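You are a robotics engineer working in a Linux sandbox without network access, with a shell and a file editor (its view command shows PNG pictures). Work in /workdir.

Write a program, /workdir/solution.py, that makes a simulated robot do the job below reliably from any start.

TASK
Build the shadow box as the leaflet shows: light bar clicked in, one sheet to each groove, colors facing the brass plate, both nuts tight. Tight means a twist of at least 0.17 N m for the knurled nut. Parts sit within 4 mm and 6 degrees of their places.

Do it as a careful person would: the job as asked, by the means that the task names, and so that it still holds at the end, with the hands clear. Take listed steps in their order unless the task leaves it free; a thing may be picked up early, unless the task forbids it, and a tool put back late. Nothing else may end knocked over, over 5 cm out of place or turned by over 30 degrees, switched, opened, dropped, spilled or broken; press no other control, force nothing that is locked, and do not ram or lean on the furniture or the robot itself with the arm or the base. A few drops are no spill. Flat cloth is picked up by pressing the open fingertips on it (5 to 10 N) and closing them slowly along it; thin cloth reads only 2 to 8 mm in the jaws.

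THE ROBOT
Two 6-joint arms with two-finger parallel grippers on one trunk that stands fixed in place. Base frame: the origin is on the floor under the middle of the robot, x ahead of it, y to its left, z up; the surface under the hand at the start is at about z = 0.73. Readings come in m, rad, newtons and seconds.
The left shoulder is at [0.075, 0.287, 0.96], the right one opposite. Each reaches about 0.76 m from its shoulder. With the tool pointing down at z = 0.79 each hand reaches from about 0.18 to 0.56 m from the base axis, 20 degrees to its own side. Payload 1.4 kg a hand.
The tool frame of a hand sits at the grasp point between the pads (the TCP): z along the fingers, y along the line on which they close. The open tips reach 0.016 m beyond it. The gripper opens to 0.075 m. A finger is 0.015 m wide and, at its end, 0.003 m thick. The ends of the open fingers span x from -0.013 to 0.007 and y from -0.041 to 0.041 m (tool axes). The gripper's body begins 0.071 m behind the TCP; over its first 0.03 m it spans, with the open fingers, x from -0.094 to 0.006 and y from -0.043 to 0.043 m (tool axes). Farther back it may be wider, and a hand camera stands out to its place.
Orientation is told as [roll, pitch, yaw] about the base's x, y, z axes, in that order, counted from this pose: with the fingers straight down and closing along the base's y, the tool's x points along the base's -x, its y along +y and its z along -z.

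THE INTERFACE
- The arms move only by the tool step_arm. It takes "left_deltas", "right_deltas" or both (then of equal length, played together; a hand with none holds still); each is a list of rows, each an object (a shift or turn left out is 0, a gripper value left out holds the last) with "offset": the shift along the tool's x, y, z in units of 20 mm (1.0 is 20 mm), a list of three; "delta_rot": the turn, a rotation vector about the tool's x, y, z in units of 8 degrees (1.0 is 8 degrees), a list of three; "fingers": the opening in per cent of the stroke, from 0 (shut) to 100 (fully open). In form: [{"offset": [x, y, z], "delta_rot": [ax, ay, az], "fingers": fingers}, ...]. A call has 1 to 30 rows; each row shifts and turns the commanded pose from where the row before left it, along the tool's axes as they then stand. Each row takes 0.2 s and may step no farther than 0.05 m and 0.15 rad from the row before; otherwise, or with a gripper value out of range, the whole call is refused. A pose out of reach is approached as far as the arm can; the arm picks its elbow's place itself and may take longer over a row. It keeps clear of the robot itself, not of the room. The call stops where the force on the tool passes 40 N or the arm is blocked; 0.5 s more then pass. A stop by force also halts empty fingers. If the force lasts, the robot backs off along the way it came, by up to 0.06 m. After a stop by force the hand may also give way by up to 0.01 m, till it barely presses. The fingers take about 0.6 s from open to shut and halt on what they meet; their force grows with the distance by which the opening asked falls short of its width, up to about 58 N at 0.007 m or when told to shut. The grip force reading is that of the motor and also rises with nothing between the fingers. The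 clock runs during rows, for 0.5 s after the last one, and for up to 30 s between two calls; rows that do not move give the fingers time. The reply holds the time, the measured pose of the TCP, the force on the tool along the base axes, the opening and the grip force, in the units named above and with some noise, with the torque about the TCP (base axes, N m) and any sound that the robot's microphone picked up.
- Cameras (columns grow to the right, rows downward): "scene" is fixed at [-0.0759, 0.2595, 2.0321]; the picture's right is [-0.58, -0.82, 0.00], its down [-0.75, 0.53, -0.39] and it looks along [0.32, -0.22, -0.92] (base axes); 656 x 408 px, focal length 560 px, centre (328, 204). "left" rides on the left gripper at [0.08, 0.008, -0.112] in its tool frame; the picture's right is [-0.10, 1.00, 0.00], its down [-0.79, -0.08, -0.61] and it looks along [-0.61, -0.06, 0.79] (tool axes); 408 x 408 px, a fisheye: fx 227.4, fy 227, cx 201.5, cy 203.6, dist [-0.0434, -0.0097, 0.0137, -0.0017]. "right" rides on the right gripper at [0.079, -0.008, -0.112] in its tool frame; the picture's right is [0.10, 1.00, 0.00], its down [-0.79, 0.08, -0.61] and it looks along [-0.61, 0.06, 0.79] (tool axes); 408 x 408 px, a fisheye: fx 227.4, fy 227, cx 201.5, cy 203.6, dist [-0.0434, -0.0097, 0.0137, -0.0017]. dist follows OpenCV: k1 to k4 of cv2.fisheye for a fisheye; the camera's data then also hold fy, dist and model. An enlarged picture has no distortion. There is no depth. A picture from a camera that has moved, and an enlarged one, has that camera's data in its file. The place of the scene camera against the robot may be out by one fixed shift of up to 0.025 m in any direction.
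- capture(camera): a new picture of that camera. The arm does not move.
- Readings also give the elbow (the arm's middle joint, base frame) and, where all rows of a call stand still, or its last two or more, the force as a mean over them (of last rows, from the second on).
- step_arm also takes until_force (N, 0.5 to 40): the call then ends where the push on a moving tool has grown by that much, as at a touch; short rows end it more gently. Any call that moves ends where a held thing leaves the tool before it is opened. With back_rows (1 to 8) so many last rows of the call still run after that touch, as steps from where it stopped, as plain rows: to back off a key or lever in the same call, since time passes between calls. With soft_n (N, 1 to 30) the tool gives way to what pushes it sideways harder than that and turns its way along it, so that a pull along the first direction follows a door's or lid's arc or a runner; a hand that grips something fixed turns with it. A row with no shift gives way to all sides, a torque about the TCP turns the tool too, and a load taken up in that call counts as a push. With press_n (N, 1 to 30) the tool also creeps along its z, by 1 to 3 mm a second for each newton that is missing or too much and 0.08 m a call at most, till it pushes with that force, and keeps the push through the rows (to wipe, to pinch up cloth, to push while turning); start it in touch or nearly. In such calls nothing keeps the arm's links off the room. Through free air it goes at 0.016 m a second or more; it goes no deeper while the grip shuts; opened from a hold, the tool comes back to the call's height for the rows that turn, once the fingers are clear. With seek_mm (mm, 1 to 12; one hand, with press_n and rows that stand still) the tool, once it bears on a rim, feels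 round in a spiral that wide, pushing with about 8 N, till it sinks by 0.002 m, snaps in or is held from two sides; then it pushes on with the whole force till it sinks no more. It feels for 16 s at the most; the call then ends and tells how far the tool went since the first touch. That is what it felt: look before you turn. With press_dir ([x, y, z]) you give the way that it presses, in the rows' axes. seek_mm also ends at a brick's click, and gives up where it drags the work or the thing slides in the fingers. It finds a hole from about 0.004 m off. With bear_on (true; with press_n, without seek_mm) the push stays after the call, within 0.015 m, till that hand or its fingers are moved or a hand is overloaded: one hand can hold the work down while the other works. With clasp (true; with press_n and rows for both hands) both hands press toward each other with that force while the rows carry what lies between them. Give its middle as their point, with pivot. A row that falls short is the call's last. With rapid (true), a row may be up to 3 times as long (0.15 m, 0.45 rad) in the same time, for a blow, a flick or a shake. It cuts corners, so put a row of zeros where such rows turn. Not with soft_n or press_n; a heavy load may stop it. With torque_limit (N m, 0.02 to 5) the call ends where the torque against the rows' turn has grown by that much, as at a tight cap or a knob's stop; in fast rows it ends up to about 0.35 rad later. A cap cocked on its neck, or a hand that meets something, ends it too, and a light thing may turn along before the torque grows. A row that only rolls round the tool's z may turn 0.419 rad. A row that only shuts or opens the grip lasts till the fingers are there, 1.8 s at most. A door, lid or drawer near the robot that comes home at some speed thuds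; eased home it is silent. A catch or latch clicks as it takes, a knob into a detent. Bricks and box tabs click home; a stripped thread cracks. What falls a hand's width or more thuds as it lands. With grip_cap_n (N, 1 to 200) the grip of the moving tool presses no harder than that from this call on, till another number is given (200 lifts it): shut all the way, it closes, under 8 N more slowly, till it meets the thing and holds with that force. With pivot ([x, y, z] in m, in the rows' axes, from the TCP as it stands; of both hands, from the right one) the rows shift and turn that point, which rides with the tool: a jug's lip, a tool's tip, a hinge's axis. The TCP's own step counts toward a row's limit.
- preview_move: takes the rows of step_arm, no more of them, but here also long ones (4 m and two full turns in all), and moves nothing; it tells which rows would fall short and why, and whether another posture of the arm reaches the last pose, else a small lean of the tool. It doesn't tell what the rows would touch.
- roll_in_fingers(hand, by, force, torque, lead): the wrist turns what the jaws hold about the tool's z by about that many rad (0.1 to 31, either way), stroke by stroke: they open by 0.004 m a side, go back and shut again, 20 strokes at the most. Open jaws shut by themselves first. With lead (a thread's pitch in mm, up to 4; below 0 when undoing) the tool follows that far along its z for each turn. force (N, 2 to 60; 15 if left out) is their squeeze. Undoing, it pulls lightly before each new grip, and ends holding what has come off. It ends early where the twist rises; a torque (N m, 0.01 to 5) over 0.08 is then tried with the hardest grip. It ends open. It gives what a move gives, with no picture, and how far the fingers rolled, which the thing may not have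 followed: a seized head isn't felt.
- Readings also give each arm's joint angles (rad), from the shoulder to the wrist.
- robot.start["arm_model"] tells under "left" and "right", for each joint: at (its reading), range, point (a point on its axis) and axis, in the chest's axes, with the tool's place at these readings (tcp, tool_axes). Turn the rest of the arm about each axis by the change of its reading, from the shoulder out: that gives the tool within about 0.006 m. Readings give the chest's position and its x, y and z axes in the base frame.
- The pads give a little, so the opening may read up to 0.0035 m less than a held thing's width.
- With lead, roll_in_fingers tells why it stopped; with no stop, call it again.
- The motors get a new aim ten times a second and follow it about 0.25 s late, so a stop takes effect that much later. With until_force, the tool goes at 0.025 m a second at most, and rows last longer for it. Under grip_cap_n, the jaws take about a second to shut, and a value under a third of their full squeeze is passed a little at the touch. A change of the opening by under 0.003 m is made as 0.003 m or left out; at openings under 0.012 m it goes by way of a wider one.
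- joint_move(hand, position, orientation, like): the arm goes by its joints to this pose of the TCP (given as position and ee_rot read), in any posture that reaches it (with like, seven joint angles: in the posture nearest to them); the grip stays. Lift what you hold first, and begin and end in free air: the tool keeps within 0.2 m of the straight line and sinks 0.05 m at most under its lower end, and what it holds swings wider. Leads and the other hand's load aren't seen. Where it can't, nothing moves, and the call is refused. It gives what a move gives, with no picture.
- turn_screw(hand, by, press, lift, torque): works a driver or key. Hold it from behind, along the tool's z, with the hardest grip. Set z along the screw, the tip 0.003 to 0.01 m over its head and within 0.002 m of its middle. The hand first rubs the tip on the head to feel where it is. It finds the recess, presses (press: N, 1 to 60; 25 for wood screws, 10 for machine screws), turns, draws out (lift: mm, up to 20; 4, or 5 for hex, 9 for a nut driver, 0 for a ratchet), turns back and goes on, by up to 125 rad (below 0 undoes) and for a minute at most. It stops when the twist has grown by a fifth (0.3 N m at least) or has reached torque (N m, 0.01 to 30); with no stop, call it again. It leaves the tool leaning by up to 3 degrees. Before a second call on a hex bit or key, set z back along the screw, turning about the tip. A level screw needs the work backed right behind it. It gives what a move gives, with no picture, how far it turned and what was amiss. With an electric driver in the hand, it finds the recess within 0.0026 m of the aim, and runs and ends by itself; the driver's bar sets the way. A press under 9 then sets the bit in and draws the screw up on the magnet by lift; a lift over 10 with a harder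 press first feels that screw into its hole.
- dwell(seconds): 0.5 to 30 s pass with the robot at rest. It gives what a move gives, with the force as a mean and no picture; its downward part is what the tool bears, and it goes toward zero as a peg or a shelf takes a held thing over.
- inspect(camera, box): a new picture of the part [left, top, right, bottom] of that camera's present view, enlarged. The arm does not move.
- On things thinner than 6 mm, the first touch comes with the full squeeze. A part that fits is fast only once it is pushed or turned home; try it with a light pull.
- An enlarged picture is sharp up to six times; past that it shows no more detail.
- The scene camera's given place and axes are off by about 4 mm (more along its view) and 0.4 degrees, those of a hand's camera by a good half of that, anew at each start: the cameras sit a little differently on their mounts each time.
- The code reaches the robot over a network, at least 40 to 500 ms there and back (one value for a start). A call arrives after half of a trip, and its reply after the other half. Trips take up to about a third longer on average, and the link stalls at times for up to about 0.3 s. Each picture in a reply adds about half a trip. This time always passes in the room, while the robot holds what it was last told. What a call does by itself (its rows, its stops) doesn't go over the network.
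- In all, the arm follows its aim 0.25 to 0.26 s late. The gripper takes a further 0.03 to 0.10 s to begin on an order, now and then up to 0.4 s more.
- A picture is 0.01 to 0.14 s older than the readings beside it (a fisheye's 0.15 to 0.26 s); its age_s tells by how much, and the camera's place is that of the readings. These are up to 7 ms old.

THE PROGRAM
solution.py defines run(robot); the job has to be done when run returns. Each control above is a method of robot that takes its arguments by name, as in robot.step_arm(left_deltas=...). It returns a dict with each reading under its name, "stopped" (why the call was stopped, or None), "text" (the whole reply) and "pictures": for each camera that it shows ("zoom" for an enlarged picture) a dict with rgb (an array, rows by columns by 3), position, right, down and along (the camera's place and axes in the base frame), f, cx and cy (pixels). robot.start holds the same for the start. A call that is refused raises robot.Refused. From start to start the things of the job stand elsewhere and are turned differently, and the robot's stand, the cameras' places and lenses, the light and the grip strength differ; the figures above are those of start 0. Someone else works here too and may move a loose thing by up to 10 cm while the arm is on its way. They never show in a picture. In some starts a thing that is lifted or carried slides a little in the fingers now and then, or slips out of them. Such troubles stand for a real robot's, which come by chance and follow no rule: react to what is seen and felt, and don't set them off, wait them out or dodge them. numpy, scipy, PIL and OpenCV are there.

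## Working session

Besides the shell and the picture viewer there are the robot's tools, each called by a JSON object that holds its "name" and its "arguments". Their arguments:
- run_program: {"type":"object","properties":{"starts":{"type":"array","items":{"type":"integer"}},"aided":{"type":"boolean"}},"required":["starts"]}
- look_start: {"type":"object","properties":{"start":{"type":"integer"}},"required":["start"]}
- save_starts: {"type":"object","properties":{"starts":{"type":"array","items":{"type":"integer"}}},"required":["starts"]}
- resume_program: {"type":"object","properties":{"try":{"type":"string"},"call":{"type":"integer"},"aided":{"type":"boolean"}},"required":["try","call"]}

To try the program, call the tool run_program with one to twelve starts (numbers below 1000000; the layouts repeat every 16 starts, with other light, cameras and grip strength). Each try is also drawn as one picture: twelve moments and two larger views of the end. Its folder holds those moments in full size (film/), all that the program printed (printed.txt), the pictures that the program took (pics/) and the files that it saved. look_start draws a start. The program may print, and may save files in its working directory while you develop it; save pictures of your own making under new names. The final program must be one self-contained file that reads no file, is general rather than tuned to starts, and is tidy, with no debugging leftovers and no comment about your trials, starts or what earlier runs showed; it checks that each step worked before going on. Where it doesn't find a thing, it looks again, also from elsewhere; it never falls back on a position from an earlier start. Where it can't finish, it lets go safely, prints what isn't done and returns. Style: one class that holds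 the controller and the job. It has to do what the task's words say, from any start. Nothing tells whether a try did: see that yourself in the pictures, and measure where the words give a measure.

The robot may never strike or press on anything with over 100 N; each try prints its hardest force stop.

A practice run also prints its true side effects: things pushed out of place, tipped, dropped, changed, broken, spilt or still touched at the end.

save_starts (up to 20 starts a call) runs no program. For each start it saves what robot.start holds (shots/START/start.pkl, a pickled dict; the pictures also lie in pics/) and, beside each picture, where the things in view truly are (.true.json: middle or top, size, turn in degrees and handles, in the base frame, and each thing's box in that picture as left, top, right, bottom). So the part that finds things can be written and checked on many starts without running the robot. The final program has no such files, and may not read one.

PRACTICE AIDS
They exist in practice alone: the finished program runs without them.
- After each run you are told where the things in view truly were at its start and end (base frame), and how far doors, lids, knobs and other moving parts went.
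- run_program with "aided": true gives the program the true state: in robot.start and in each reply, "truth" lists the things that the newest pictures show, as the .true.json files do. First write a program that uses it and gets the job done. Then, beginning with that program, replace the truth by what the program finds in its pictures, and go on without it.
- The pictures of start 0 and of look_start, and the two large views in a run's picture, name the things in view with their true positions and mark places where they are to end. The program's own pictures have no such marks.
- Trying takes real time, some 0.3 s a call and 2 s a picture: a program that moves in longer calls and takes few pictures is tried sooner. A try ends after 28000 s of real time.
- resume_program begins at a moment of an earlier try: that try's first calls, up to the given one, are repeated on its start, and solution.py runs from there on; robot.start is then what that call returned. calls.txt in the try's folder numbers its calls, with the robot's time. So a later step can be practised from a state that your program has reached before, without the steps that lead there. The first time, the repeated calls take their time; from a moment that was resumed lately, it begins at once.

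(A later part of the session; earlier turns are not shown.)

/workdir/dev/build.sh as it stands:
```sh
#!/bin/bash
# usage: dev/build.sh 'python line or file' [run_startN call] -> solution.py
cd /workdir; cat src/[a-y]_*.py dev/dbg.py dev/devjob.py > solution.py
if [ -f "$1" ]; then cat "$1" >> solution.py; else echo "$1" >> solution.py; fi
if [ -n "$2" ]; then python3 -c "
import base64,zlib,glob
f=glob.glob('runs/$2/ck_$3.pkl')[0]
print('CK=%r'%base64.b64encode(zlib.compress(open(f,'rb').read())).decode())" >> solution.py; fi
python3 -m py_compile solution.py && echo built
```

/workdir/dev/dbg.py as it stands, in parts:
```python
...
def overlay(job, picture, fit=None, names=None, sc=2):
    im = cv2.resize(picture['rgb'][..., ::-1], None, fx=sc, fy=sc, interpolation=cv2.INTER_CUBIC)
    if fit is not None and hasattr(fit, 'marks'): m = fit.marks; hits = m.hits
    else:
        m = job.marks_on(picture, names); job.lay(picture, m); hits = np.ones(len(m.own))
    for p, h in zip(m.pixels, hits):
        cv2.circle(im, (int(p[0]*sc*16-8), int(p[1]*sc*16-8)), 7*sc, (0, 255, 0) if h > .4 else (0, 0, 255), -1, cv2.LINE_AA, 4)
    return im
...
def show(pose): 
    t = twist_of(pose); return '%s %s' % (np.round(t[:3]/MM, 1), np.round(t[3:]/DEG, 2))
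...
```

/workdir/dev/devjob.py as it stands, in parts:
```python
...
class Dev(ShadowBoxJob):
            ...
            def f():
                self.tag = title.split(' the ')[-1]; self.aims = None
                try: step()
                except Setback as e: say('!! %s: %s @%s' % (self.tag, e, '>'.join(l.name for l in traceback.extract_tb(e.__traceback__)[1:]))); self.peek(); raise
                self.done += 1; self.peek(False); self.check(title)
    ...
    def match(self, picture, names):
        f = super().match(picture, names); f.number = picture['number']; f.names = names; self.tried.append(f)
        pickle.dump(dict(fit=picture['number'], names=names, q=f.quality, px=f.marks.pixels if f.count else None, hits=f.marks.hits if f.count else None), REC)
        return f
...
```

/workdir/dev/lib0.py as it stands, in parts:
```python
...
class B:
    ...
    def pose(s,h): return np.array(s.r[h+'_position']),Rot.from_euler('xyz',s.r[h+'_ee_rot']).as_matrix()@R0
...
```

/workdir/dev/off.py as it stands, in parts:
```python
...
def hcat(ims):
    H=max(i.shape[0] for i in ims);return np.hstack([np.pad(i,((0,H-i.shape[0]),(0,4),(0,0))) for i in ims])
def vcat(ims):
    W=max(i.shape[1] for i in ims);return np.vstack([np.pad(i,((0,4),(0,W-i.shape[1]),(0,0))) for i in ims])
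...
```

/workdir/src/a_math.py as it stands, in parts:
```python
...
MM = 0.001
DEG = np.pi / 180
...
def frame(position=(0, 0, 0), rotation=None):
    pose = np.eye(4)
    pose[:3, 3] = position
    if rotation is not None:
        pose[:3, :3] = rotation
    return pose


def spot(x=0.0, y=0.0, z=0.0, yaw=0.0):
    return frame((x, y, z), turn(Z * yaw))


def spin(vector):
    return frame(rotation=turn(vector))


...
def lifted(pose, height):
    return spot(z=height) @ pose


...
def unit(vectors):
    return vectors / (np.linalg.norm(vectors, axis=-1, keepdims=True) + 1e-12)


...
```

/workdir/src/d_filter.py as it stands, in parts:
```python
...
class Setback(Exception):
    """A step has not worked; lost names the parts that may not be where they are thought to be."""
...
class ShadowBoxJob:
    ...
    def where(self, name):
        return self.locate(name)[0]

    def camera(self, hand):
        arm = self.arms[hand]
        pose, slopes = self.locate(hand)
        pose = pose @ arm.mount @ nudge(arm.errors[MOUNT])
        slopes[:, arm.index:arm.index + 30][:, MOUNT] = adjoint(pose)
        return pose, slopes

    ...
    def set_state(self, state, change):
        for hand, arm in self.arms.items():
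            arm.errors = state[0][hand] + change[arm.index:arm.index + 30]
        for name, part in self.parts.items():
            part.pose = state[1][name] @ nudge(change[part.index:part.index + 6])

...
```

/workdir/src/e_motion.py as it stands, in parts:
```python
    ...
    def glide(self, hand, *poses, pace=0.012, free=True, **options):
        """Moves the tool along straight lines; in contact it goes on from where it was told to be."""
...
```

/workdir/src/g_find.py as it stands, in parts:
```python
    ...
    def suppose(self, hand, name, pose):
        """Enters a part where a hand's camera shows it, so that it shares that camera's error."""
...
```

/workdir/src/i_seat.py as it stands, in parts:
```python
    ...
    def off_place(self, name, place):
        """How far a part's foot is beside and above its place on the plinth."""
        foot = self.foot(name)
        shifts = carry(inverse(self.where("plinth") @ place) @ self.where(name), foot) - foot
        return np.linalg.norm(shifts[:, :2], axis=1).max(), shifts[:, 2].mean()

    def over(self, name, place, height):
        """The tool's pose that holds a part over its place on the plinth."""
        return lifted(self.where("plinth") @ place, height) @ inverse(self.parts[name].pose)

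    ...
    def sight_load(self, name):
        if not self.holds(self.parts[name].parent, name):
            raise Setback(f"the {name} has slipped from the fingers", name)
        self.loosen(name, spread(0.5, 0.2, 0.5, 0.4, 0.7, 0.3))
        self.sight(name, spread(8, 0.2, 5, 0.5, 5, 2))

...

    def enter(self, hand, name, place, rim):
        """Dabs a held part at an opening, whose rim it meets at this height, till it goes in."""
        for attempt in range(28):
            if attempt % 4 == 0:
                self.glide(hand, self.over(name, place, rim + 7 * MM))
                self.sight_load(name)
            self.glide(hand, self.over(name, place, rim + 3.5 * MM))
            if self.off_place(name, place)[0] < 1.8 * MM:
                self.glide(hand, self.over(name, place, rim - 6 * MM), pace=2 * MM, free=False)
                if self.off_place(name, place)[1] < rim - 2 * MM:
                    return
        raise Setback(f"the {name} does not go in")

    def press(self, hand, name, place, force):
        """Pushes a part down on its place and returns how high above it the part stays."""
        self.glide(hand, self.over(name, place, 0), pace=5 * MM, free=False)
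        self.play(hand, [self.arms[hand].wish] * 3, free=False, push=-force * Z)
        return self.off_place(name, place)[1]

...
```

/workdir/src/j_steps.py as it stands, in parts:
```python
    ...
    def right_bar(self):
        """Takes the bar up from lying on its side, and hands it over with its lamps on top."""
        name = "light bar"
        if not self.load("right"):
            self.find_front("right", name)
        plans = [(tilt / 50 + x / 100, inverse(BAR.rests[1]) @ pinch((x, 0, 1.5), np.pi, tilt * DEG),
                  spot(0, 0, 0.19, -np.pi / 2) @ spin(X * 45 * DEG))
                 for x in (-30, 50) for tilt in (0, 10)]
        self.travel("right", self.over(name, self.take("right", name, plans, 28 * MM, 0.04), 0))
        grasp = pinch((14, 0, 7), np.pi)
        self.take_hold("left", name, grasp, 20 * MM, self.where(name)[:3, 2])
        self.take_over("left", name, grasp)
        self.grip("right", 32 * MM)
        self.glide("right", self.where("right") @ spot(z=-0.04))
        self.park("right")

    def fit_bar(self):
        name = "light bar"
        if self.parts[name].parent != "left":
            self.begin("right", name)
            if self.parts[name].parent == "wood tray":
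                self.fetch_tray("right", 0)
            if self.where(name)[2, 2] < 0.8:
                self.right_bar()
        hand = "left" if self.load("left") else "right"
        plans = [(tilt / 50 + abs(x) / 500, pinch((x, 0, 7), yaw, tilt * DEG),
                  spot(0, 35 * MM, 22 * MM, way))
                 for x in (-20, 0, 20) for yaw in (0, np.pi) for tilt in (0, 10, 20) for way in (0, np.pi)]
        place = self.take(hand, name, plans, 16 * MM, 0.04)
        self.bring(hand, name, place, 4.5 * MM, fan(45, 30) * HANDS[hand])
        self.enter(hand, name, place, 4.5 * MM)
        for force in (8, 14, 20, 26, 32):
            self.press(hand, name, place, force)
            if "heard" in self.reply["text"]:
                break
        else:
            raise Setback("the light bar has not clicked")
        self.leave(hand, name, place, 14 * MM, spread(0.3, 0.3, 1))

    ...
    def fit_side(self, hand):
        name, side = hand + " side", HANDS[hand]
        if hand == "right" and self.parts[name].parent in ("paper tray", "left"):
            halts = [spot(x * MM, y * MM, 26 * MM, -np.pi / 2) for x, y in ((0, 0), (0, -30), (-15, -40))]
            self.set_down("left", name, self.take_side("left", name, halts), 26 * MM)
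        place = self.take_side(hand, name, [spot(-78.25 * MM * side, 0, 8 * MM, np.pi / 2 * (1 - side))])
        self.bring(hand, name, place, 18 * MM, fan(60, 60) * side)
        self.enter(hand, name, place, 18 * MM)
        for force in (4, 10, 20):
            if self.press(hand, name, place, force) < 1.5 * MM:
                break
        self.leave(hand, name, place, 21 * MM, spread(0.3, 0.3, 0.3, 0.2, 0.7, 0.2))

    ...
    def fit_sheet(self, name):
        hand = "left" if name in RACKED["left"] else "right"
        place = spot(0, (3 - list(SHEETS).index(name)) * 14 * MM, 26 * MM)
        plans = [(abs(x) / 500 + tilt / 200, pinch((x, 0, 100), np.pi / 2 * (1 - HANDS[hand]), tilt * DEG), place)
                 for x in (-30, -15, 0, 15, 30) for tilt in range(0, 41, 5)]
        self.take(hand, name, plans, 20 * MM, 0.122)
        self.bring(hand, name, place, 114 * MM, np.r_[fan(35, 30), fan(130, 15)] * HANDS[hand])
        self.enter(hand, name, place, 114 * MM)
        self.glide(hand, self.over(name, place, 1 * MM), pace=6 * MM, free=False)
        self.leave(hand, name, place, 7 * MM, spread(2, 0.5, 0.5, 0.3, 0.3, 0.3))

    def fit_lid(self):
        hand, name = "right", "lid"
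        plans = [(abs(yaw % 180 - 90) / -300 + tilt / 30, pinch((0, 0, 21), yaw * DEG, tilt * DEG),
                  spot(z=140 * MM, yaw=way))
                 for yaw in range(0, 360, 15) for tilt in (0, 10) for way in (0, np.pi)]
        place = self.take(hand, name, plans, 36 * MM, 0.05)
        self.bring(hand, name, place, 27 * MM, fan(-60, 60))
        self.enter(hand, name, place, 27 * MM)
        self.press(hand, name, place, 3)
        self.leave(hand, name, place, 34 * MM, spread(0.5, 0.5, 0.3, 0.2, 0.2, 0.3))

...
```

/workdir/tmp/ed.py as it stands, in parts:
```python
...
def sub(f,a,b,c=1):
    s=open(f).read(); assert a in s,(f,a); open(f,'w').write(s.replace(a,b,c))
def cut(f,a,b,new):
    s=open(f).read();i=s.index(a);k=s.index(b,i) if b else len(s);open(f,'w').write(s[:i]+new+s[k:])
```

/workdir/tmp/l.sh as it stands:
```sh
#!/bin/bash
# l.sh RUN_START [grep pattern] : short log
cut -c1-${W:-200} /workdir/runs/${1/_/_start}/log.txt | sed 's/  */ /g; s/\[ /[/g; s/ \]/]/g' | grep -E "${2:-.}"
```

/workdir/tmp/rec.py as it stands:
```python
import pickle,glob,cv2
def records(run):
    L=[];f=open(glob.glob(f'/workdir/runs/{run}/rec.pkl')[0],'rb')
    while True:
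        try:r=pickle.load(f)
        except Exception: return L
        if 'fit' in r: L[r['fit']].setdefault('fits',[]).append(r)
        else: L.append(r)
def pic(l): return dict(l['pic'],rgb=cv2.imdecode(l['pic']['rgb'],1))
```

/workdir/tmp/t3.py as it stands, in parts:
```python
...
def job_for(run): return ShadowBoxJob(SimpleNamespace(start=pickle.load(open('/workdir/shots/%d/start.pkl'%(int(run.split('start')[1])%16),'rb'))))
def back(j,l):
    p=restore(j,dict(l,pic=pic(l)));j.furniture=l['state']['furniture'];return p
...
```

View /workdir/tmp/m.png

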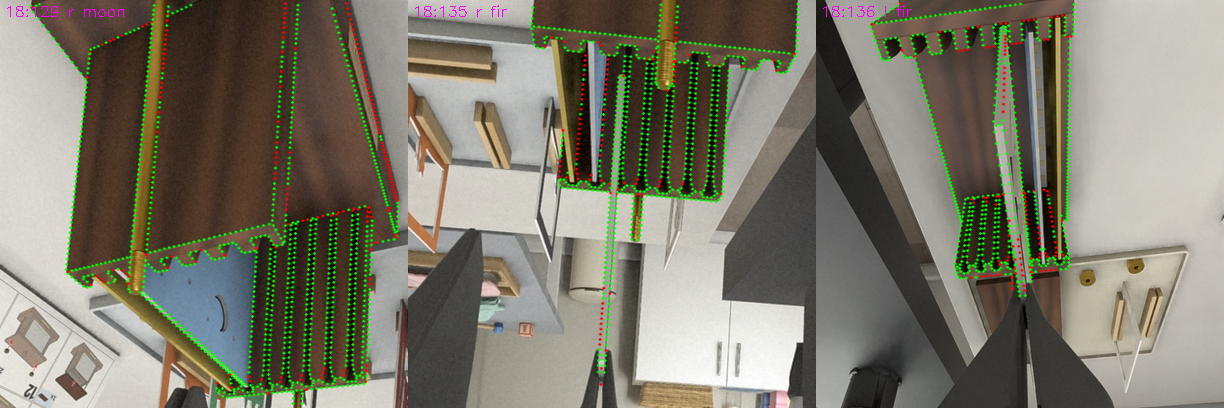

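```bash
cd /workdir; cat > tmp/e1.py <<'EOF'
exec(open('tmp/ed.py').read())
cut('src/i_seat.py','    def enter(','    def press(','''    def dab(self, hand, name, place, rim, toe):
        """Tries a part on an opening; a toe goes in first and is drawn to its end of the slot."""
        def tipped(angle, inset, depth):
            tilt = frame(toe - inset * MM * unit(toe)) @ spin(np.cross(Z, unit(toe)) * angle * DEG)
            return lifted(place, rim - depth * MM) @ tilt @ frame(-toe)

        self.glide(hand, self.over(name, tipped(2, 1.5, -3)))
        if self.off_place(name, tipped(2, 1.5, -3))[0] < 1.8 * MM:
            moves = (2, 1.5, 3), (2, -1.5, 3.5), (1, -1.5, 4), (0, 0, 7)
            self.glide(hand, *[self.over(name, tipped(*move)) for move in moves], pace=2 * MM,
                       free=False)
        return self.off_place(name, place)[1] < max(rim - 4.5 * MM, 2.5 * MM)

    def sink(self, hand, name, place, height):
        """Lowers a part to a height over its place, and tells if it has got there."""
        self.glide(hand, self.over(name, place, height), pace=6 * MM, free=False)
        return self.off_place(name, place)[1] < height + 5 * MM

    def enter(self, hand, name, place, rim, toe=0 * Z, stages=()):
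        """Works a part into an opening, whose rim it meets at this height, and on down by stages."""
        for attempt in range(24):
            if attempt % 3 == 0:
                self.glide(hand, self.over(name, place, rim + 8 * MM))
                self.sight_load(name)
            if self.dab(hand, name, place, rim, toe * (-1) ** (attempt // 6)):
                if all(self.sink(hand, name, place, height * MM) for height in stages):
                    return
        raise Setback(f"the {name} does not go in")

''')
sub('src/i_seat.py','def over(self, name, place, height):','def over(self, name, place, height=0.0):')
sub('src/i_seat.py','''        self.glide(hand, self.over(name, place, 0), pace=5 * MM, free=False)
''','''        self.sink(hand, name, place, 0)
''')
sub('src/j_steps.py','''28 * MM, 0.04), 0))''','''28 * MM, 0.04)))''')
sub('src/j_steps.py','''self.enter(hand, name, place, 4.5 * MM)''','''self.enter(hand, name, place, 4.5 * MM, 60 * MM * X)''')
sub('src/j_steps.py','''self.enter(hand, name, place, 18 * MM)''','''self.enter(hand, name, place, 18 * MM, -50 * MM * side * Y, [4])''')
sub('src/j_steps.py','''self.enter(hand, name, place, 114 * MM)
        self.glide(hand, self.over(name, place, 1 * MM), pace=6 * MM, free=False)
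''','''self.enter(hand, name, place, 114 * MM, stages=[98, 75, 1])
''')
sub('src/j_steps.py','''self.enter(hand, name, place, 27 * MM)''','''self.enter(hand, name, place, 27 * MM, stages=[12])''')
EOF
python3 tmp/e1.py; dev/build.sh ''; cat tmp/feas.py | head -30; (timeout 500 python3 tmp/dry.py 0 19 &  timeout 500 python3 tmp/dry.py 6 25; wait)
```

```text
built
import sys;sys.path.insert(0,'dev')
from off import *
def truth(s):
    th={}
    for c in ['scene','left','right']:
        for t in json.load(open(f'/workdir/shots/{s}/pics/000_{c}.true.json'))['things']: th[(t['name'],tuple(t['centre']))]=t
    return list(th.values())
def world(s):
    j=ShadowBoxJob(SimpleNamespace(start=pickle.load(open(f'/workdir/shots/{s}/start.pkl','rb'))))
    seed_truth(j,truth(s))
    for h,sd in HANDS.items(): j.arms[h].joints=solve(h,frame((0.21, 0.44 * sd, 1.02), pointing(40 * DEG * sd, 10 * DEG)))
    return j
def pin(tip,yaw,tilt,lean=0): return frame(np.array(tip)*MM,pointing(yaw*DEG,tilt*DEG,lean*DEG))@frame(-TIP)
def rep(j,hand,name,params,stations,gap,pref=lambda p:0,ign=()):
    opts=[(pref(p),[s@pin(*p) for s in stations]) for p in params]
    t=time.time();k,c=j.best_pose(hand,opts,gap,ignore=[name,*ign]);cl=j.gauge(hand,gap,[name,*ign])
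    qs=[j.joints_for(hand,p) for p in opts[k][1]]
    return '%s %s c%.2f room %s cl %s'%(name,params[k],c,[round(joint_room(q)/DEG) for q in qs],[round(cl(q)/MM) for q in qs])
if __name__=='__main__':
  for s in map(int,sys.argv[1:]):
    j=world(s);tx=(j.where('paper tray')[0,3]+j.where('wood tray')[0,3])/2;my=(j.where('paper tray')[1,3]+j.where('wood tray')[1,3])/2
    PL=spot(max(.27,tx-.11),my,TABLE,-np.pi/2);j.put('plinth',PL,spread());print('---',s,PL[:2,3])
    j.put('side0',PL@spot(-.07825,0,.008),spread());j.put('side1',PL@spot(.07825,0,.008,np.pi),spread())
    for k,n in enumerate('back moon fir squirrel cat rabbit front'.split()):
        hand='right' if n in('back','front') else 'left'
        G=PL@spot(0,(3-k)*.014,.0255);W=j.where(n)
        params=[((x,0,100),0 if hand=='right' else 180,t,l) for x in(-30,-15,0,15,30) for t in(0,10,15,20,25,30,35,40) for l in (0,)]
        params=[(a,180 if hand=='right' else 0,c,d) for a,b,c,d in params]
        print(rep(j,hand,n,params,[W,lifted(W,.03),lifted(G,.122),G],.007,lambda p:abs(p[0][0])*.002))
        j.put(n,G,spread())
6: rows 2854 51s
0: rows 2989 61s | !room sheets apart left 1 j4
19: rows 2814 44s | !tight release light bar -7.0
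25: rows 3067 56s | !tight light bar 0.2 | !tight light bar -17.2
```

{"name": "run_program", "arguments": {"starts": [16], "aided": true}}

```text
start 16: the program ran to its end; ended at 377 s after 231 calls; force stops 0; side effects: shadow light is still touched; picture: runs/030_start16/film.png
truly, at the start (base frame, m): shadow box plinth middle [0.324, -0.066, 0.813], turned -170.0 degrees; grooved side middle [0.235, 0.145, 0.801], turned -90.0 degrees; grooved side middle [0.385, 0.145, 0.801], turned -90.0 degrees; rabbit paper-cut middle [0.312, 0.278, 0.791], turned -90.0 degrees; cat paper-cut middle [0.436, 0.278, 0.791], turned -90.0 degrees; squirrel paper-cut middle [0.188, 0.278, 0.791], turned -90.0 degrees; fir paper-cut middle [0.374, 0.278, 0.791], turned -90.0 degrees; moon paper-cut middle [0.249, 0.278, 0.791], turned -90.0 degrees; front pane middle [0.385, -0.33, 0.791], turned -92.0 degrees; back board middle [0.433, -0.332, 0.791], turned -92.0 degrees; shadow box lid middle [0.222, -0.324, 0.753], turned -92.0 degrees; light bar middle [0.329, -0.328, 0.744], turned -92.0 degrees; knurled nut middle [0.333, -0.227, 0.742], turned 88.0 degrees; knurled nut middle [0.326, -0.429, 0.742], turned 88.0 degrees; woodwork tray middle [0.305, -0.327, 0.742], turned -92.0 degrees; paper-cut tray middle [0.31, 0.24, 0.742], turned -90.0 degrees
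truly, at the end (base frame, m): shadow box plinth middle [0.322, -0.025, 0.813], turned -91.0 degrees; grooved side middle [0.235, 0.145, 0.801], turned -90.0 degrees; grooved side middle [0.385, 0.145, 0.801], turned -90.0 degrees; rabbit paper-cut middle [0.312, 0.278, 0.791], turned -90.0 degrees; cat paper-cut middle [0.436, 0.278, 0.791], turned -90.0 degrees; squirrel paper-cut middle [0.188, 0.278, 0.791], turned -90.0 degrees; fir paper-cut middle [0.374, 0.278, 0.791], turned -90.0 degrees; moon paper-cut middle [0.249, 0.278, 0.791], turned -90.0 degrees; front pane middle [0.385, -0.33, 0.791], turned -92.0 degrees; back board middle [0.433, -0.332, 0.791], turned -92.0 degrees; shadow box lid middle [0.222, -0.324, 0.753], turned -92.0 degrees; light bar middle [0.401, -0.023, 0.776], turned 87.0 degrees; knurled nut middle [0.326, -0.429, 0.742], turned 88.0 degrees; shadow box leaflet middle [0.608, -0.153, 0.863], turned -87.0 degrees; paper-cut tray middle [0.31, 0.24, 0.742], turned -90.0 degrees; woodwork tray middle [0.305, -0.327, 0.742], turned -92.0 degrees
Setback: the light bar is not seen over its place.
Setback: the light bar is not seen over its place.
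Setback: the light bar is not seen over its place.
Setback: the light bar is not seen over its place.
Setback: the light bar is not seen over its place.
Not done: click in the light bar, set in the right side, set in the left side, tell the sheets apart, slide in the back board, slide in the moon, slide in the fir, slide in the squirrel, slide in the cat, slide in the rabbit, slide in the front pane, put on the lid, start the right nut, run down the right nut, start the left nut, tighten the left nut, tighten the right nut, check the left nut, put the trays back.
```

```bash
cd /workdir; W=170 tmp/l.sh 030_16 '.' | grep -vE ' grip' | head -110
```

```text
 truth#0 grooved side [385 145 801 -90]
 truth#0 knurled nut [326 -429 742 88]
 see[0] left q0.91 n89 s1.8 left [0. 0. 0.] [0. 0. 0.] 
 move#3 left rows 17 at [210 439 1019] lag [-0.5 -0.7 -0.9 -0.4 0.3 0.] F [0.3 -0.9 0.8] Tz 0.00 gap 30.2
 see[1] right q0.90 n88 s1.1 right [0. 0. 0.] [0. 0. 0.] 
 move#6 right rows 13 at [210 -441 1019] lag [0.4 -0.9 -0.6 0.5 0.6 0.9] F [1.4 -0.4 0.2] Tz 0.02 gap 30.2
 move#8 left rows 20 at [390 331 999] lag [-0.3 1.1 -0.6 0.1 0.1 0.] F [-1.7 0.6 -1.7] Tz 0.06 gap 0.0
 pick[5] left paper tray at [321. 249. 730.] -91 0.11 0.36 0.82
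 move#13 left rows 20 at [212 441 1019] lag [1.7 1. -1.3 0.3 -0.1 -0.] F [1.6 -0.6 0.3] Tz -0.03 gap 0.0
 move#15 right rows 20 at [389 -329 1001] lag [-0.9 0.8 0.7 -0.4 -0.3 -0.9] F [-0.6 -1. 0.1] Tz -0.02 gap 0.0
 pick[8] right wood tray at [278. -324. 730.] -92 0.32 0.62 0.54 0.47 0.49 0.40 0.39 0.29 0.41
 move#27 right rows 9 at [278 -354 1000] lag [-0.3 -0.1 -0.2 0.1 -0.1 -0.1] F [1.3 0.4 0.6] Tz -0.03 gap 0.0
 pick[18] right lid NONE 0.09 0.43 0.36 0.23 0.10 0.07 0.37 0.11 0.06
 move#39 right rows 11 at [256 -344 1000] lag [0.3 -0.2 -0.1 -0. 0.3 0.1] F [-1.6 0.2 0.1] Tz 0.03 gap 0.0
 pick[28] right lid at [184. -324. 735.] -92 0.20 0.58 0.31 0.37 0.14 0.13 0.18 0.23 0.07
 move#51 right rows 11 at [269 -357 1001] lag [-0.5 0.8 0.1 -0. -0. 0.] F [1.2 0.4 0.3] Tz -0.03 gap 0.0
 pick[43] right light bar at [296. -328. 735.] 88 0.49 0.67 0.30 0.26 0.41 0.22 0.83 0.25
 pick[47] right right nut at [292. -428. 735.] 180 0.08 0.85
 pick[50] right left nut at [298. -227. 735.] -144 0.08 0.78
 move#70 right rows 15 at [287 -125 999] lag [0.1 -0.1 -0.9 0. 0.1 0.2] F [-2.8 -2.5 -1.7] Tz 0.03 gap 0.0
 pick[53] right plinth at [289. -69. 730.] -170 0.15 0.73
 move#75 right rows 24 at [275 -146 810] lag [0.2 -0.6 -0.1 -0.4 -0.1 -0.2] F [1.3 0.8 0.5] Tz -0.03 gap 74.9
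 watch right True 85
 front[54] plinth -169.0 [(118, np.float64(0.76)), (85, np.float64(0.64))]
 move#77 right rows 29 at [210 -441 1020] lag [0.4 -0.9 0.1 -0.1 -0.1 -0.] F [-0.8 1.6 -2.] Tz 0.01 gap 74.9
 move#79 left rows 19 at [260 299 1001] lag [-0.4 -0.9 1.2 0.1 -0. 0.1] F [0.9 0. -0.1] Tz 0.01 gap 0.0
 see[55] left q0.00 n0 s0.0 FAIL plinth [0. -0. 0.] [0. -0. 0.] 
 move#81 left rows 19 at [209 440 1022] lag [-0.8 -0.5 2.5 0.1 -0.5 0.1] F [0. -1.1 -0.7] Tz 0.00 gap 0.0
== find the parts: checkpoint 82 t=93 cpu=15
 move#84 right rows 20 at [280 -116 802] lag [-3.5 1.5 -1. 0.5 0.3 -0.1] F [-0.3 -0.7 0.8] Tz -0.01 gap 28.4
 see[56] right q0.69 n214 s1.3 plinth [1.4 0. 1.3] [-0.11 -0.28 0.31] 
 move#86 right rows 5 at [284 -119 790] lag [-0.4 -1.9 -0.6 -0.1 0.3 -0.3] F [-0.5 -0.3 0.7] Tz -0.02 gap 28.4
 see[57] right q0.67 n305 s1.8 plinth [-1.1 1.3 0.] [0.1 -0.06 -0.27] 
 move#88 right rows 7 at [286 -117 771] lag [0.6 0.8 2.5 -0. -0.3 -0.1] F [0. -0.8 5.6] Tz 0.03 gap 28.4
 move#90 right rows 3 at [288 -116 772] lag [-14.5 -11.1 4.7 -2.6 3.1 0.4] F [-2.9 -3.8 4.] Tz 0.10 gap 22.0
 truth#91 shadow box plinth [333 -58 813 -170]
 move#91 right rows 3 at [299 -108 773] lag [-32.5 -23.9 8. -5.2 7.3 1.] F [-3.9 -3.5 8.2] Tz 0.07 gap 22.0
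 truth#92 shadow box plinth [343 -51 813 -164]
 move#92 right rows 3 at [315 -102 772] lag [-40.2 -27. 9.1 -6.2 9.1 -2.] F [-4.7 -4.8 14.3] Tz -0.38 gap 22.0
 truth#93 shadow box plinth [350 -47 813 -154]
 move#93 right rows 3 at [331 -97 773] lag [-33.3 -21.6 10.5 -5. 7.6 -3.7] F [-4.5 -2.9 9.2] Tz -0.54 gap 22.0
 truth#94 shadow box plinth [359 -41 813 -142]
 move#94 right rows 3 at [350 -88 772] lag [-21.5 -13.7 12.4 -3.3 4.9 -3.] F [-4.7 -3.3 9.2] Tz -0.48 gap 22.0
 move#95 right rows 3 at [361 -84 772] lag [-12.9 -8.2 15.1 -2. 3.1 -3.7] F [-3.7 -3.9 9.3] Tz -0.56 gap 22.0
 truth#96 shadow box plinth [365 -40 813 -124]
 move#96 right rows 3 at [369 -79 772] lag [-5.3 -4.2 17. -0.9 1.3 -4.6] F [-3.6 -3.3 10.4] Tz -0.63 gap 22.0
 move#97 right rows 3 at [376 -73 773] lag [0.4 -2.3 18.9 -0.3 -0.3 -5.2] F [-2.6 -2.1 11.3] Tz -0.73 gap 22.0
 move#98 right rows 3 at [381 -67 772] lag [4.9 -2.4 20.3 -0.2 -1.4 -5.] F [-1.1 -1.8 9.7] Tz -0.74 gap 22.0
 truth#99 shadow box plinth [365 -46 813 -95]
 move#99 right rows 3 at [386 -60 773] lag [8.9 -3. 21.6 -0.3 -2.3 -4.4] F [-0.3 -3.1 10.4] Tz -0.69 gap 22.0
 truth#100 shadow box plinth [359 -42 813 -91]
 move#100 right rows 3 at [380 -53 774] lag [23.4 -2.3 23. 0.1 -5.1 -2.3] F [4.9 0.2 7.4] Tz -0.36 gap 22.0
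 truth#101 shadow box plinth [342 -34 813 -90]
 move#101 right rows 3 at [361 -44 774] lag [32.5 1. 23.4 0.4 -7.6 -0.1] F [6.6 -0.6 6.1] Tz -0.04 gap 21.6
 truth#102 shadow box plinth [326 -26 813 -91]
 move#102 right rows 3 at [344 -37 774] lag [39.4 4.1 23.1 0.7 -8.8 0.6] F [5.8 -0.9 6.6] Tz -0.01 gap 22.0
 move#103 right rows 3 at [341 -37 773] lag [41.7 6. 23.2 1. -9.4 1.1] F [6.3 -0.6 6.6] Tz 0.04 gap 22.0
 move#104 right rows 1 at [344 -39 775] lag [3.5 -2.2 1.6 -0.3 -0.6 -0.1] F [-0.1 -1.4 -0.2] Tz 0.02 gap 22.0
 move#106 right rows 7 at [349 -39 811] lag [2.4 -1. 0.6 -0.1 -0.2 -0.1] F [-0.1 0. -0.9] Tz -0.03 gap 27.7
 see[58] right q0.63 n224 s2.2 plinth [6.3 1.3 2.9] [-0.08 0.16 -0.45] 
== turn the plinth: checkpoint 108 t=130 cpu=15
 move#111 right rows 38 at [303 -304 794] lag [1.6 -0.8 0.5 -0.1 -0.8 0.3] F [-0.4 0.8 1.] Tz 0.00 gap 15.8
 see[59] right q0.70 n284 s2.1 light bar [1.5 -5.3 2.2] [0.1 0.21 -0.1] 
 move#113 right rows 6 at [307 -302 781] lag [0.1 -0.4 -0.2 -0. 0.1 0.1] F [-1.4 0.4 0.3] Tz 0.02 gap 15.8
 see[60] right q0.66 n283 s1.5 light bar [1.4 -0.4 0.] [0.07 0.06 0.09] 
 move#115 right rows 7 at [308 -300 759] lag [1.2 0.5 0.3 -0. -0.1 -0.3] F [-0.4 -0.8 1.2] Tz -0.01 gap 15.8
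 move#117 right rows 1 at [308 -300 759] lag [0. -0.1 0.4 0. -0. -0.] F [-1.3 0.1 0.] Tz 0.03 gap 7.9
 truth#118 light bar [330 -328 783 -92]
 move#118 right rows 8 at [307 -300 799] lag [-0.9 0.2 -0.5 0.1 0.4 -0.] F [-0.2 -0.1 -2.8] Tz 0.00 gap 7.9
 truth#119 light bar [386 -127 852 38]
 truth#120 light bar [356 -27 777 88]
 move#120 right rows 39 at [327 -40 793] lag [-0.4 0.1 -1.5 0.4 0. -0.2] F [-0.5 -1.5 0.2] Tz 0.00 gap 7.9
 move#122 left rows 27 at [210 88 928] lag [-0.2 0.3 -1.1 0. 0.3 0.] F [0.1 0. 1.2] Tz 0.00 gap 74.5
 watch left True -45
 see[61] left q0.28/0.25/0.25 n547 s2.6 FAIL light bar [-0. 0. 0.] [0. -0. -0.]; plinth [-0. 0. 0.] [0. -0. 0.] 0.28/264 0.38/283
 see[62] right q0.77 n296 s2.4 light bar [0.2 -0.1 0.5] [0.4 0.02 0.19]; plinth [-0.7 0.4 2.1] [-0.11 0.29 0.61] 0.81/189 0.70/107
 rel [0.4 -1. 16.8] [0.53 0.14 -0.52]
!! light bar: the light bar is not seen over its place @fit_bar>bring>bring>sight_load>sight
 ?? model off: plinth [29. -6. -0.] moon [52. -11. -0.] fir [115. -10. -0.] squirrel [-133. -9. -0.] cat [53. -7. -0.] rabbit [-133. -6. -0.] back board [78.
== before recovery ('light bar', 'plinth'): checkpoint 125 t=171 cpu=20
 move#126 left rows 1 at [210 88 928] lag [0.1 0. 0.1 0. -0. 0.] F [0.3 0.2 0.4] Tz -0.01 gap 74.5
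 move#127 right rows 1 at [327 -40 792] lag [0.1 -0.5 0.5 0. 0. -0.] F [0.1 0.4 -0.5] Tz -0.02 gap 7.9
 truth#128 light bar [356 -26 930 89]
 move#128 right rows 17 at [329 -42 946] lag [1.5 -2.3 3.6 0.2 -0.1 0.1] F [-0.8 -0.9 -1.7] Tz -0.01 gap 7.9
 truth#129 light bar [246 -460 1009 -42]
 move#129 right rows 22 at [210 -440 1020] lag [-0.1 -0.4 -0.8 -0.4 0.2 0.] F [-0.3 -1. -0.2] Tz 0.01 gap 7.9
 move#131 left rows 21 at [260 303 999] lag [-0. 3. -1.3 0.2 -0.2 0.2] F [-1.8 0.1 -0.3] Tz 0.00 gap 0.0
 pick[68] left plinth NONE 0.00 0.10 0.10 0.07 0.33 0.08 0.22 0.11 0.11
 move#143 left rows 10 at [263 297 999] lag [-0.8 -2.3 -0.5 -0.2 0.2 -0.3] F [-1.9 -0.6 -1.1] Tz -0.03 gap 0.0
 pick[80] left plinth at [338. -14. 730.] -90 0.28 0.35 0.36 0.20 0.35 0.38 0.85
 move#153 left rows 21 at [271 -20 889] lag [1.5 -0.1 1.7 -0.2 -0. -0.1] F [-0.3 1.4 0.] Tz -0.01 gap 74.9
 watch left True 0
 front[81] plinth -92.0 [(184, np.float64(0.9)), (134, np.float64(0.79))]
 move#155 left rows 24 at [210 440 1020] lag [-0. -0.2 -0.3 0.1 -0.1 -0.2] F [2.4 0.5 1.1] Tz 0.03 gap 74.9
 truth#156 light bar [403 -27 776 87]
 move#156 right rows 26 at [374 -39 792] lag [-1.8 -1.5 -2.1 0.1 0.1 0.1] F [-3. -1.8 -0.8] Tz -0.02 gap 7.9
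 move#158 left rows 19 at [289 116 929] lag [-1.9 -1.2 -0.2 -0. 0.2 -0.2] F [0.9 -0.5 1.7] Tz 0.02 gap 74.9
 watch left True -60
 see[82] left q0.22/0.24/0.33 n638 s1.2 FAIL light bar [-0. 0. -0.] [0. -0. -0.]; plinth [0. -0. -0.] [0. 0. 0.] 0.33/186 0.78/452
 see[83] right q0.64/0.56/0.64 n290 s0.8 light bar [-0. 0.1 -0.1] [0.08 -0.03 -0.22]; plinth [1.1 -2.6 -0.] [-0. -0.03 -0.02] 0.80/187 0.35/103
 rel [-0.1 1. 17.5] [-0.05 0.09 -0.12]
!! light bar: the light bar is not seen over its place @fit_bar>bring>bring>sight_load>sight
 ?? model off: plinth [-17. -8. -0.] paper tray [-10. -10. -0.] moon [53. -10. -0.] fir [116. -10. -0.] squirrel [-132. -10. -0.] cat [54. -10. -0.] rabbit [
== before recovery ('light bar', 'plinth'): checkpoint 161 t=227 cpu=27
 move#162 left rows 1 at [287 115 929] lag [-0. -0. 0. -0. -0. 0.1] F [0.7 0. 0.1] Tz 0.00 gap 74.9
 move#163 right rows 1 at [375 -38 793] lag [0.3 -0.4 0.5 -0. -0.1 0.] F [0.8 0.4 0.2] Tz 0.02 gap 7.9
 truth#164 light bar [406 -26 925 87]
 move#164 right rows 17 at [377 -39 942] lag [2.2 -0.3 -0.9 0. -0.3 0.] F [-2.7 -1.3 -1.7] Tz 0.00 gap 7.9
 truth#165 light bar [247 -461 1009 -42]
 move#165 right rows 23 at [211 -441 1020] lag [1.1 -0.8 0.2 -0.6 0. 0.1] F [1.2 -0.8 0.9] Tz 0.06 gap 7.9
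```

```bash
cd /workdir; cat tmp/w.py; python3 tmp/w.py 4 0.8 030_16=6,8,16,18,26,28,37,43
```

```text
import sys,cv2,numpy as np;sys.path.insert(0,'/workdir/tmp')
from rec import *
# w.py ncols scale run:sel,sel ... [raw] : pictures with the best fit's marks
n=int(sys.argv[1]);S=int(408*float(sys.argv[2]));ims=[]
for a in sys.argv[3:]:
  if a=='raw': continue
  run,ws=a.split('=');L=records(run.replace('_','_start'));sel=[]
  for w in ws.split(','):
    if w[0].isdigit() or w[0]=='-':
        a=w.split(':');sel+=[i%len(L) for i in range(int(a[0]),int(a[-1])+1)]
    else: sel+=[i for i,l in enumerate(L) if l['tag']==w]
  for i in sel:
    im=pic(L[i])['rgb'][...,::-1];k=S/max(im.shape[:2])
    im=cv2.resize((255*(im/255.)**.8).astype(np.uint8),None,fx=k,fy=k,interpolation=cv2.INTER_CUBIC)
    for f in sorted(L[i].get('fits',[]),key=lambda f:f['q'])[-1:] if 'raw' not in sys.argv else []:
        if f['px'] is not None:
            for p,h in zip(f['px'],f['hits']): cv2.circle(im,(int(p[0]*k*16-8),int(p[1]*k*16-8)),12,(0,255,0) if h>.4 else (0,0,255),-1,cv2.LINE_AA,4)
    im=np.pad(im,((0,S-im.shape[0]),(0,S-im.shape[1]),(0,0)));cv2.putText(im,f"{run[4:]}:{i} {L[i]['cam'][0]} {L[i]['tag']}",(4,16),0,.5,(255,0,255),1);ims.append(im)
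ims+=[ims[0]*0]*(-len(ims)%n)
cv2.imwrite('/workdir/tmp/m.png',np.vstack([np.hstack(ims[i:i+n]) for i in range(0,len(ims),n)]))
```

View /workdir/tmp/m.png

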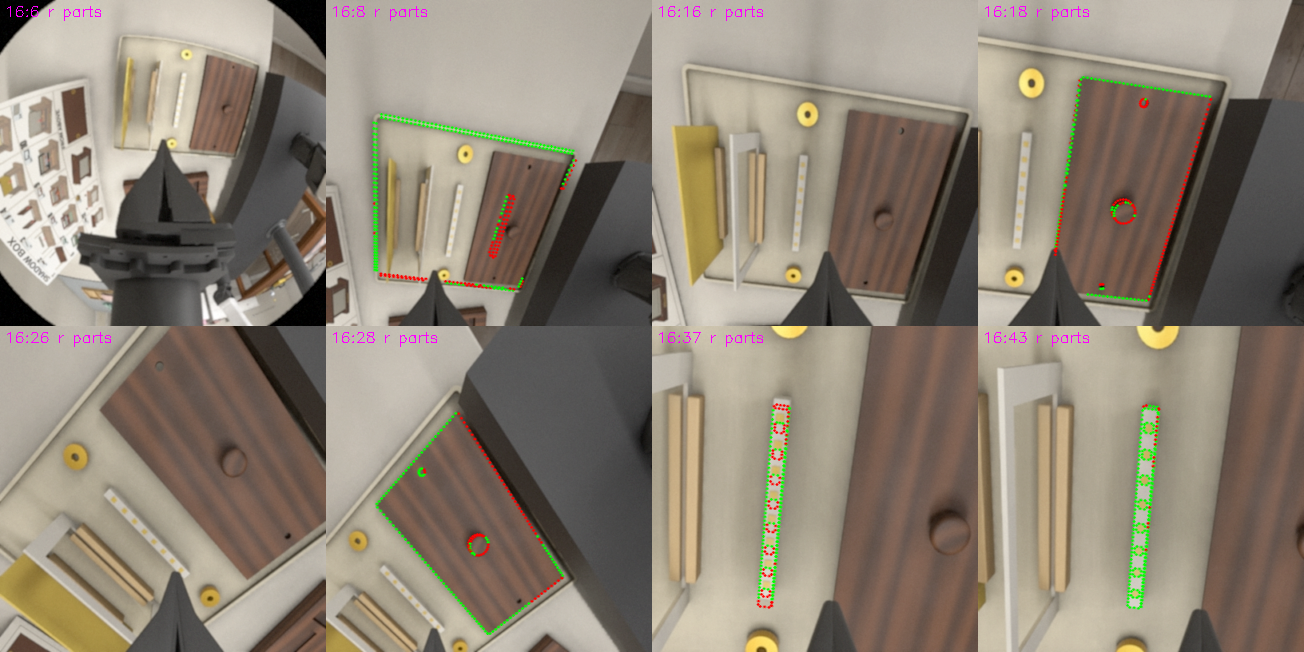

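```bash
cd /workdir; cat tmp/t3.py tmp/rec.py; cat dev/off.py
```

```text
import sys;sys.path.insert(0,'tmp')
from feas import *
from rec import *
def job_for(run): return ShadowBoxJob(SimpleNamespace(start=pickle.load(open('/workdir/shots/%d/start.pkl'%(int(run.split('start')[1])%16),'rb'))))
def back(j,l):
    p=restore(j,dict(l,pic=pic(l)));j.furniture=l['state']['furniture'];return p
if __name__=='__main__':
  ims=[]
  for run in ('028_start22','028_start18','027_start9'):
    L=records(run);j=job_for(run);best=[]
    for i,l in enumerate(L):
        if 'plinth' not in l['state']['parts'] or l['tag']=='parts': continue
        p=back(j,l);P=j.where('plinth');c=j.camera(l['cam'])[0]
        pts=carry(P,[(x*MM,-.062,.013) for x in(-20,20)]);px=project(p,carry(inverse(c),pts))
        if in_picture(p,px).all(): best.append((-unit(c[:3,3]-pts[0])@P[:3,1],i))
    i=max(best)[1];print(run,max(best));p=back(j,L[i]);ims.append(rectify(j,p,j.where('plinth'),X,Z,(-70,70),(-4,30),(0,-62,0),ppm=6,g=1))
  cv2.imwrite('tmp/m.png',vcat(ims))
import pickle,glob,cv2
def records(run):
    L=[];f=open(glob.glob(f'/workdir/runs/{run}/rec.pkl')[0],'rb')
    while True:
        try:r=pickle.load(f)
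        except Exception: return L
        if 'fit' in r: L[r['fit']].setdefault('fits',[]).append(r)
        else: L.append(r)
def pic(l): return dict(l['pic'],rgb=cv2.imdecode(l['pic']['rgb'],1))
import pickle,json,time,glob,sys
exec(''.join(open(f).read() for f in sorted(glob.glob('/workdir/src/[a-y]_*.py'))+['/workdir/dev/dbg.py']))
def forms(n):
    if n=="scene": return None
    if n=='plinth': return PLINTH
    if 'side' in n: return SIDE
    if 'nut' in n: return NUT
    if n=='lid': return LID
    if n.endswith('bar'): return BAR
    if n=='paper tray': return PAPER_TRAY
    if n=='wood tray': return WOOD_TRAY
    return SHEET
def load(run):
    L=pickle.load(open(f'/workdir/runs/{run}/log.pkl','rb'))
    s=int(run.split('start')[1])%16
    job=ShadowBoxJob(SimpleNamespace(start=pickle.load(open(f'/workdir/shots/{s}/start.pkl','rb'))))
    return job,L
def restore(job,l):
    job.note(l['r']);s=l['state'];job.covariance=s['cov'].copy()
    for h,a in job.arms.items():
        a.errors=s['errors'][h].copy()
    h=l['cam'];job.arms[h].mount=s['mount'][h] if 'mount' in s else job.arms[h].mount
    job.parts={n:SimpleNamespace(index=i,pose=p.copy(),parent=par,form=forms(n)) for n,(i,p,par) in s['parts'].items()}
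    return job.develop(h,l['pic'])
def rectify(job,pic,pose,u,v,ur,vr,o=(0,0,0),ppm=5,grid=10,g=.7):
    U,V=np.meshgrid(np.arange(ur[0],ur[1],1/ppm),np.arange(vr[0],vr[1],1/ppm))
    pts=(np.array(o)+U[...,None]*u+V[...,None]*v)*MM
    px=project(pic,carry(inverse(job.camera(pic['hand'])[0])@pose,pts))
    im=cv2.remap(pic['rgb'][...,::-1],(px[...,0]-.5).astype(np.float32),(px[...,1]-.5).astype(np.float32),cv2.INTER_CUBIC)
    im=(255*(im/255.)**g).astype(np.uint8);ov=im.copy()
    for a in np.arange(np.ceil(ur[0]/grid)*grid,ur[1],grid):
        x=int((a-ur[0])*ppm);cv2.line(ov,(x,0),(x,9999),(0,255,255));cv2.putText(im,'%g'%a,(x+1,10),0,.35,(0,0,255));cv2.putText(ov,'%g'%a,(x+1,10),0,.35,(0,0,255))
    for a in np.arange(np.ceil(vr[0]/grid)*grid,vr[1],grid):
        y=int((a-vr[0])*ppm);cv2.line(ov,(0,y),(9999,y),(0,255,255));cv2.putText(im,'%g'%a,(0,y-1),0,.35,(0,0,255));cv2.putText(ov,'%g'%a,(0,y-1),0,.35,(0,0,255))
    return cv2.addWeighted(im,.7,ov,.3,0)
def hcat(ims):
    H=max(i.shape[0] for i in ims);return np.hstack([np.pad(i,((0,H-i.shape[0]),(0,4),(0,0))) for i in ims])
def vcat(ims):
    W=max(i.shape[1] for i in ims);return np.vstack([np.pad(i,((0,4),(0,W-i.shape[1]),(0,0))) for i in ims])
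def fit_dims(items, keys, rounds=4, least=.4, extra=spread(1,1,1,.5,.5,.5)):
    """items: (job, record, name). Every picture has its own pose."""
    for it in range(rounds):
        H=np.eye(len(keys))*1e-3;g=np.zeros(len(keys));qs=[];ims=[]
        for job,l,name in items:
            p=restore(job,l);job.loosen(name,extra)
            f=job.match(p,[name]);qs.append(f.quality)
            ims.append(overlay(job,p,f if f.count else None,[name],sc=1))
            if f.quality<least: continue
            job.set_state(f.start,f.change);m=f.marks;job.lay(p,m)
            r=((m.targets-m.pixels)*m.normals).sum(1);px=m.pixels.copy();nr=m.normals.copy()
            E0=job.parts[name].form.edges;J=[]
            T=inverse(job.camera(p['hand'])[0])@job.where(name)
            for k in keys:
                D[k]+=.02;E1=forms(name).edges;D[k]-=.02
                from scipy.spatial import cKDTree
                V1=E1[:,:6].reshape(-1,3);V=V1[cKDTree(V1).query(E0[:,:6].reshape(-1,3))[1]].reshape(-1,6)[m.edge]
                own=V[:,:3]+m.share[:,None]*(V[:,3:]-V[:,:3])
                J.append(((project(p,carry(T,own))-px)*nr).sum(1)/.02)
            J=np.array(J).T;val,vec=np.linalg.eigh(job.covariance);root=vec*np.sqrt(val.clip(0))
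            A=m.slopes@root;noise=np.hypot(.35,.12*MM*m.scales);w=m.strength/(1+(r/noise/1.5)**2/2)**2/noise**2/6
            Hx=np.eye(len(root))*.2+A.T@(A*w[:,None]);K=(J*w[:,None]).T@A@np.linalg.inv(Hx)
            H+=J.T@(J*w[:,None])-K@A.T@(J*w[:,None]);g+=J.T@(w*r)-K@A.T@(w*r)
        d=np.linalg.solve(H,g).clip(-1.5,1.5)*1.3;sd=np.sqrt(np.diag(np.linalg.inv(H)))
        for k,v in zip(keys,d): D[k]+=v
        print(np.round(np.mean(qs),3),' '.join('%s=%.2f(%.2f)'%(k,D[k],s) for k,s in zip(keys,sd)))
    return ims
def plot(series,lim,marks=(),W=1500,H=170,grid=10):
    im=np.full((H,W,3),255,np.uint8);n=len(series[0]);fx=lambda i:int(20+i*(W-30)/n);fy=lambda v:int(np.clip(H/2-v/lim*H/2,-5,H+5))
    for v in np.arange(-(lim//grid)*grid,lim,grid): cv2.line(im,(0,fy(v)),(W,fy(v)),(0,0,0) if v==0 else (210,210,210));cv2.putText(im,'%g'%v,(0,fy(v)),0,.3,(0,0,0))
    for i in marks: cv2.line(im,(fx(i),0),(fx(i),H),(0,160,0))
    for s,c in zip(series,[(200,0,0),(0,0,255),(0,160,0),(160,0,160)]):
        for i,v in enumerate(s): cv2.circle(im,(fx(i),fy(v)),2,c,-1)
    im[-2:]=0;return im
```

```bash
cd /workdir; cat > tmp/t4.py <<'EOF'
from t3 import *
run='030_start16';L=records(run);j=job_for(run);ims=[]
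l=L[8];p=back(j,l);j.missing=l['state']['missing'];j.covariance=j.covariance.astype(float)
print(show(j.where('wood tray')));pose=j.where('wood tray')
for way in (0,np.pi):
  for k in range(5):
    j.suppose('right','wood tray',pose@spot(yaw=way))
    t=time.time();f=j.match(p,['wood tray']);j.set_state(f.start,f.change)
    print(way,'%.2f %.2f %.0f s%.1f'%(f.quality,f.likeness,f.evidence,f.surprise),show(j.where('wood tray')),show(j.camera('right')[0]),'%.1fs'%(time.time()-t))
    if k<2: ims.append(overlay(j,p,f,sc=2))
    j.set_state(f.start,f.change*0)
cv2.imwrite('tmp/m.png',cv2.resize(vcat([hcat(ims[:2]),hcat(ims[2:])]),None,fx=.75,fy=.75))
EOF
PYTHONPATH=tmp python3 tmp/t4.py
```

```text
Traceback (most recent call last):
  File "/workdir/tmp/t4.py", line 1, in <module>
    from t3 import *
  File "/workdir/tmp/t3.py", line 2, in <module>
    from feas import *
  File "/workdir/tmp/feas.py", line 2, in <module>
    from off import *
  File "/workdir/dev/off.py", line 2, in <module>
    exec(''.join(open(f).read() for f in sorted(glob.glob('/workdir/src/[a-y]_*.py'))+['/workdir/dev/dbg.py']))
    ~~~~^^^^^^^^^^^^^^^^^^^^^^^^^^^^^^^^^^^^^^^^^^^^^^^^^^^^^^^^^^^^^^^^^^^^^^^^^^^^^^^^^^^^^^^^^^^^^^^^^^^^^^^
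  File "<string>", line 12, in <module>
ModuleNotFoundError: No module named 'cv2'
```

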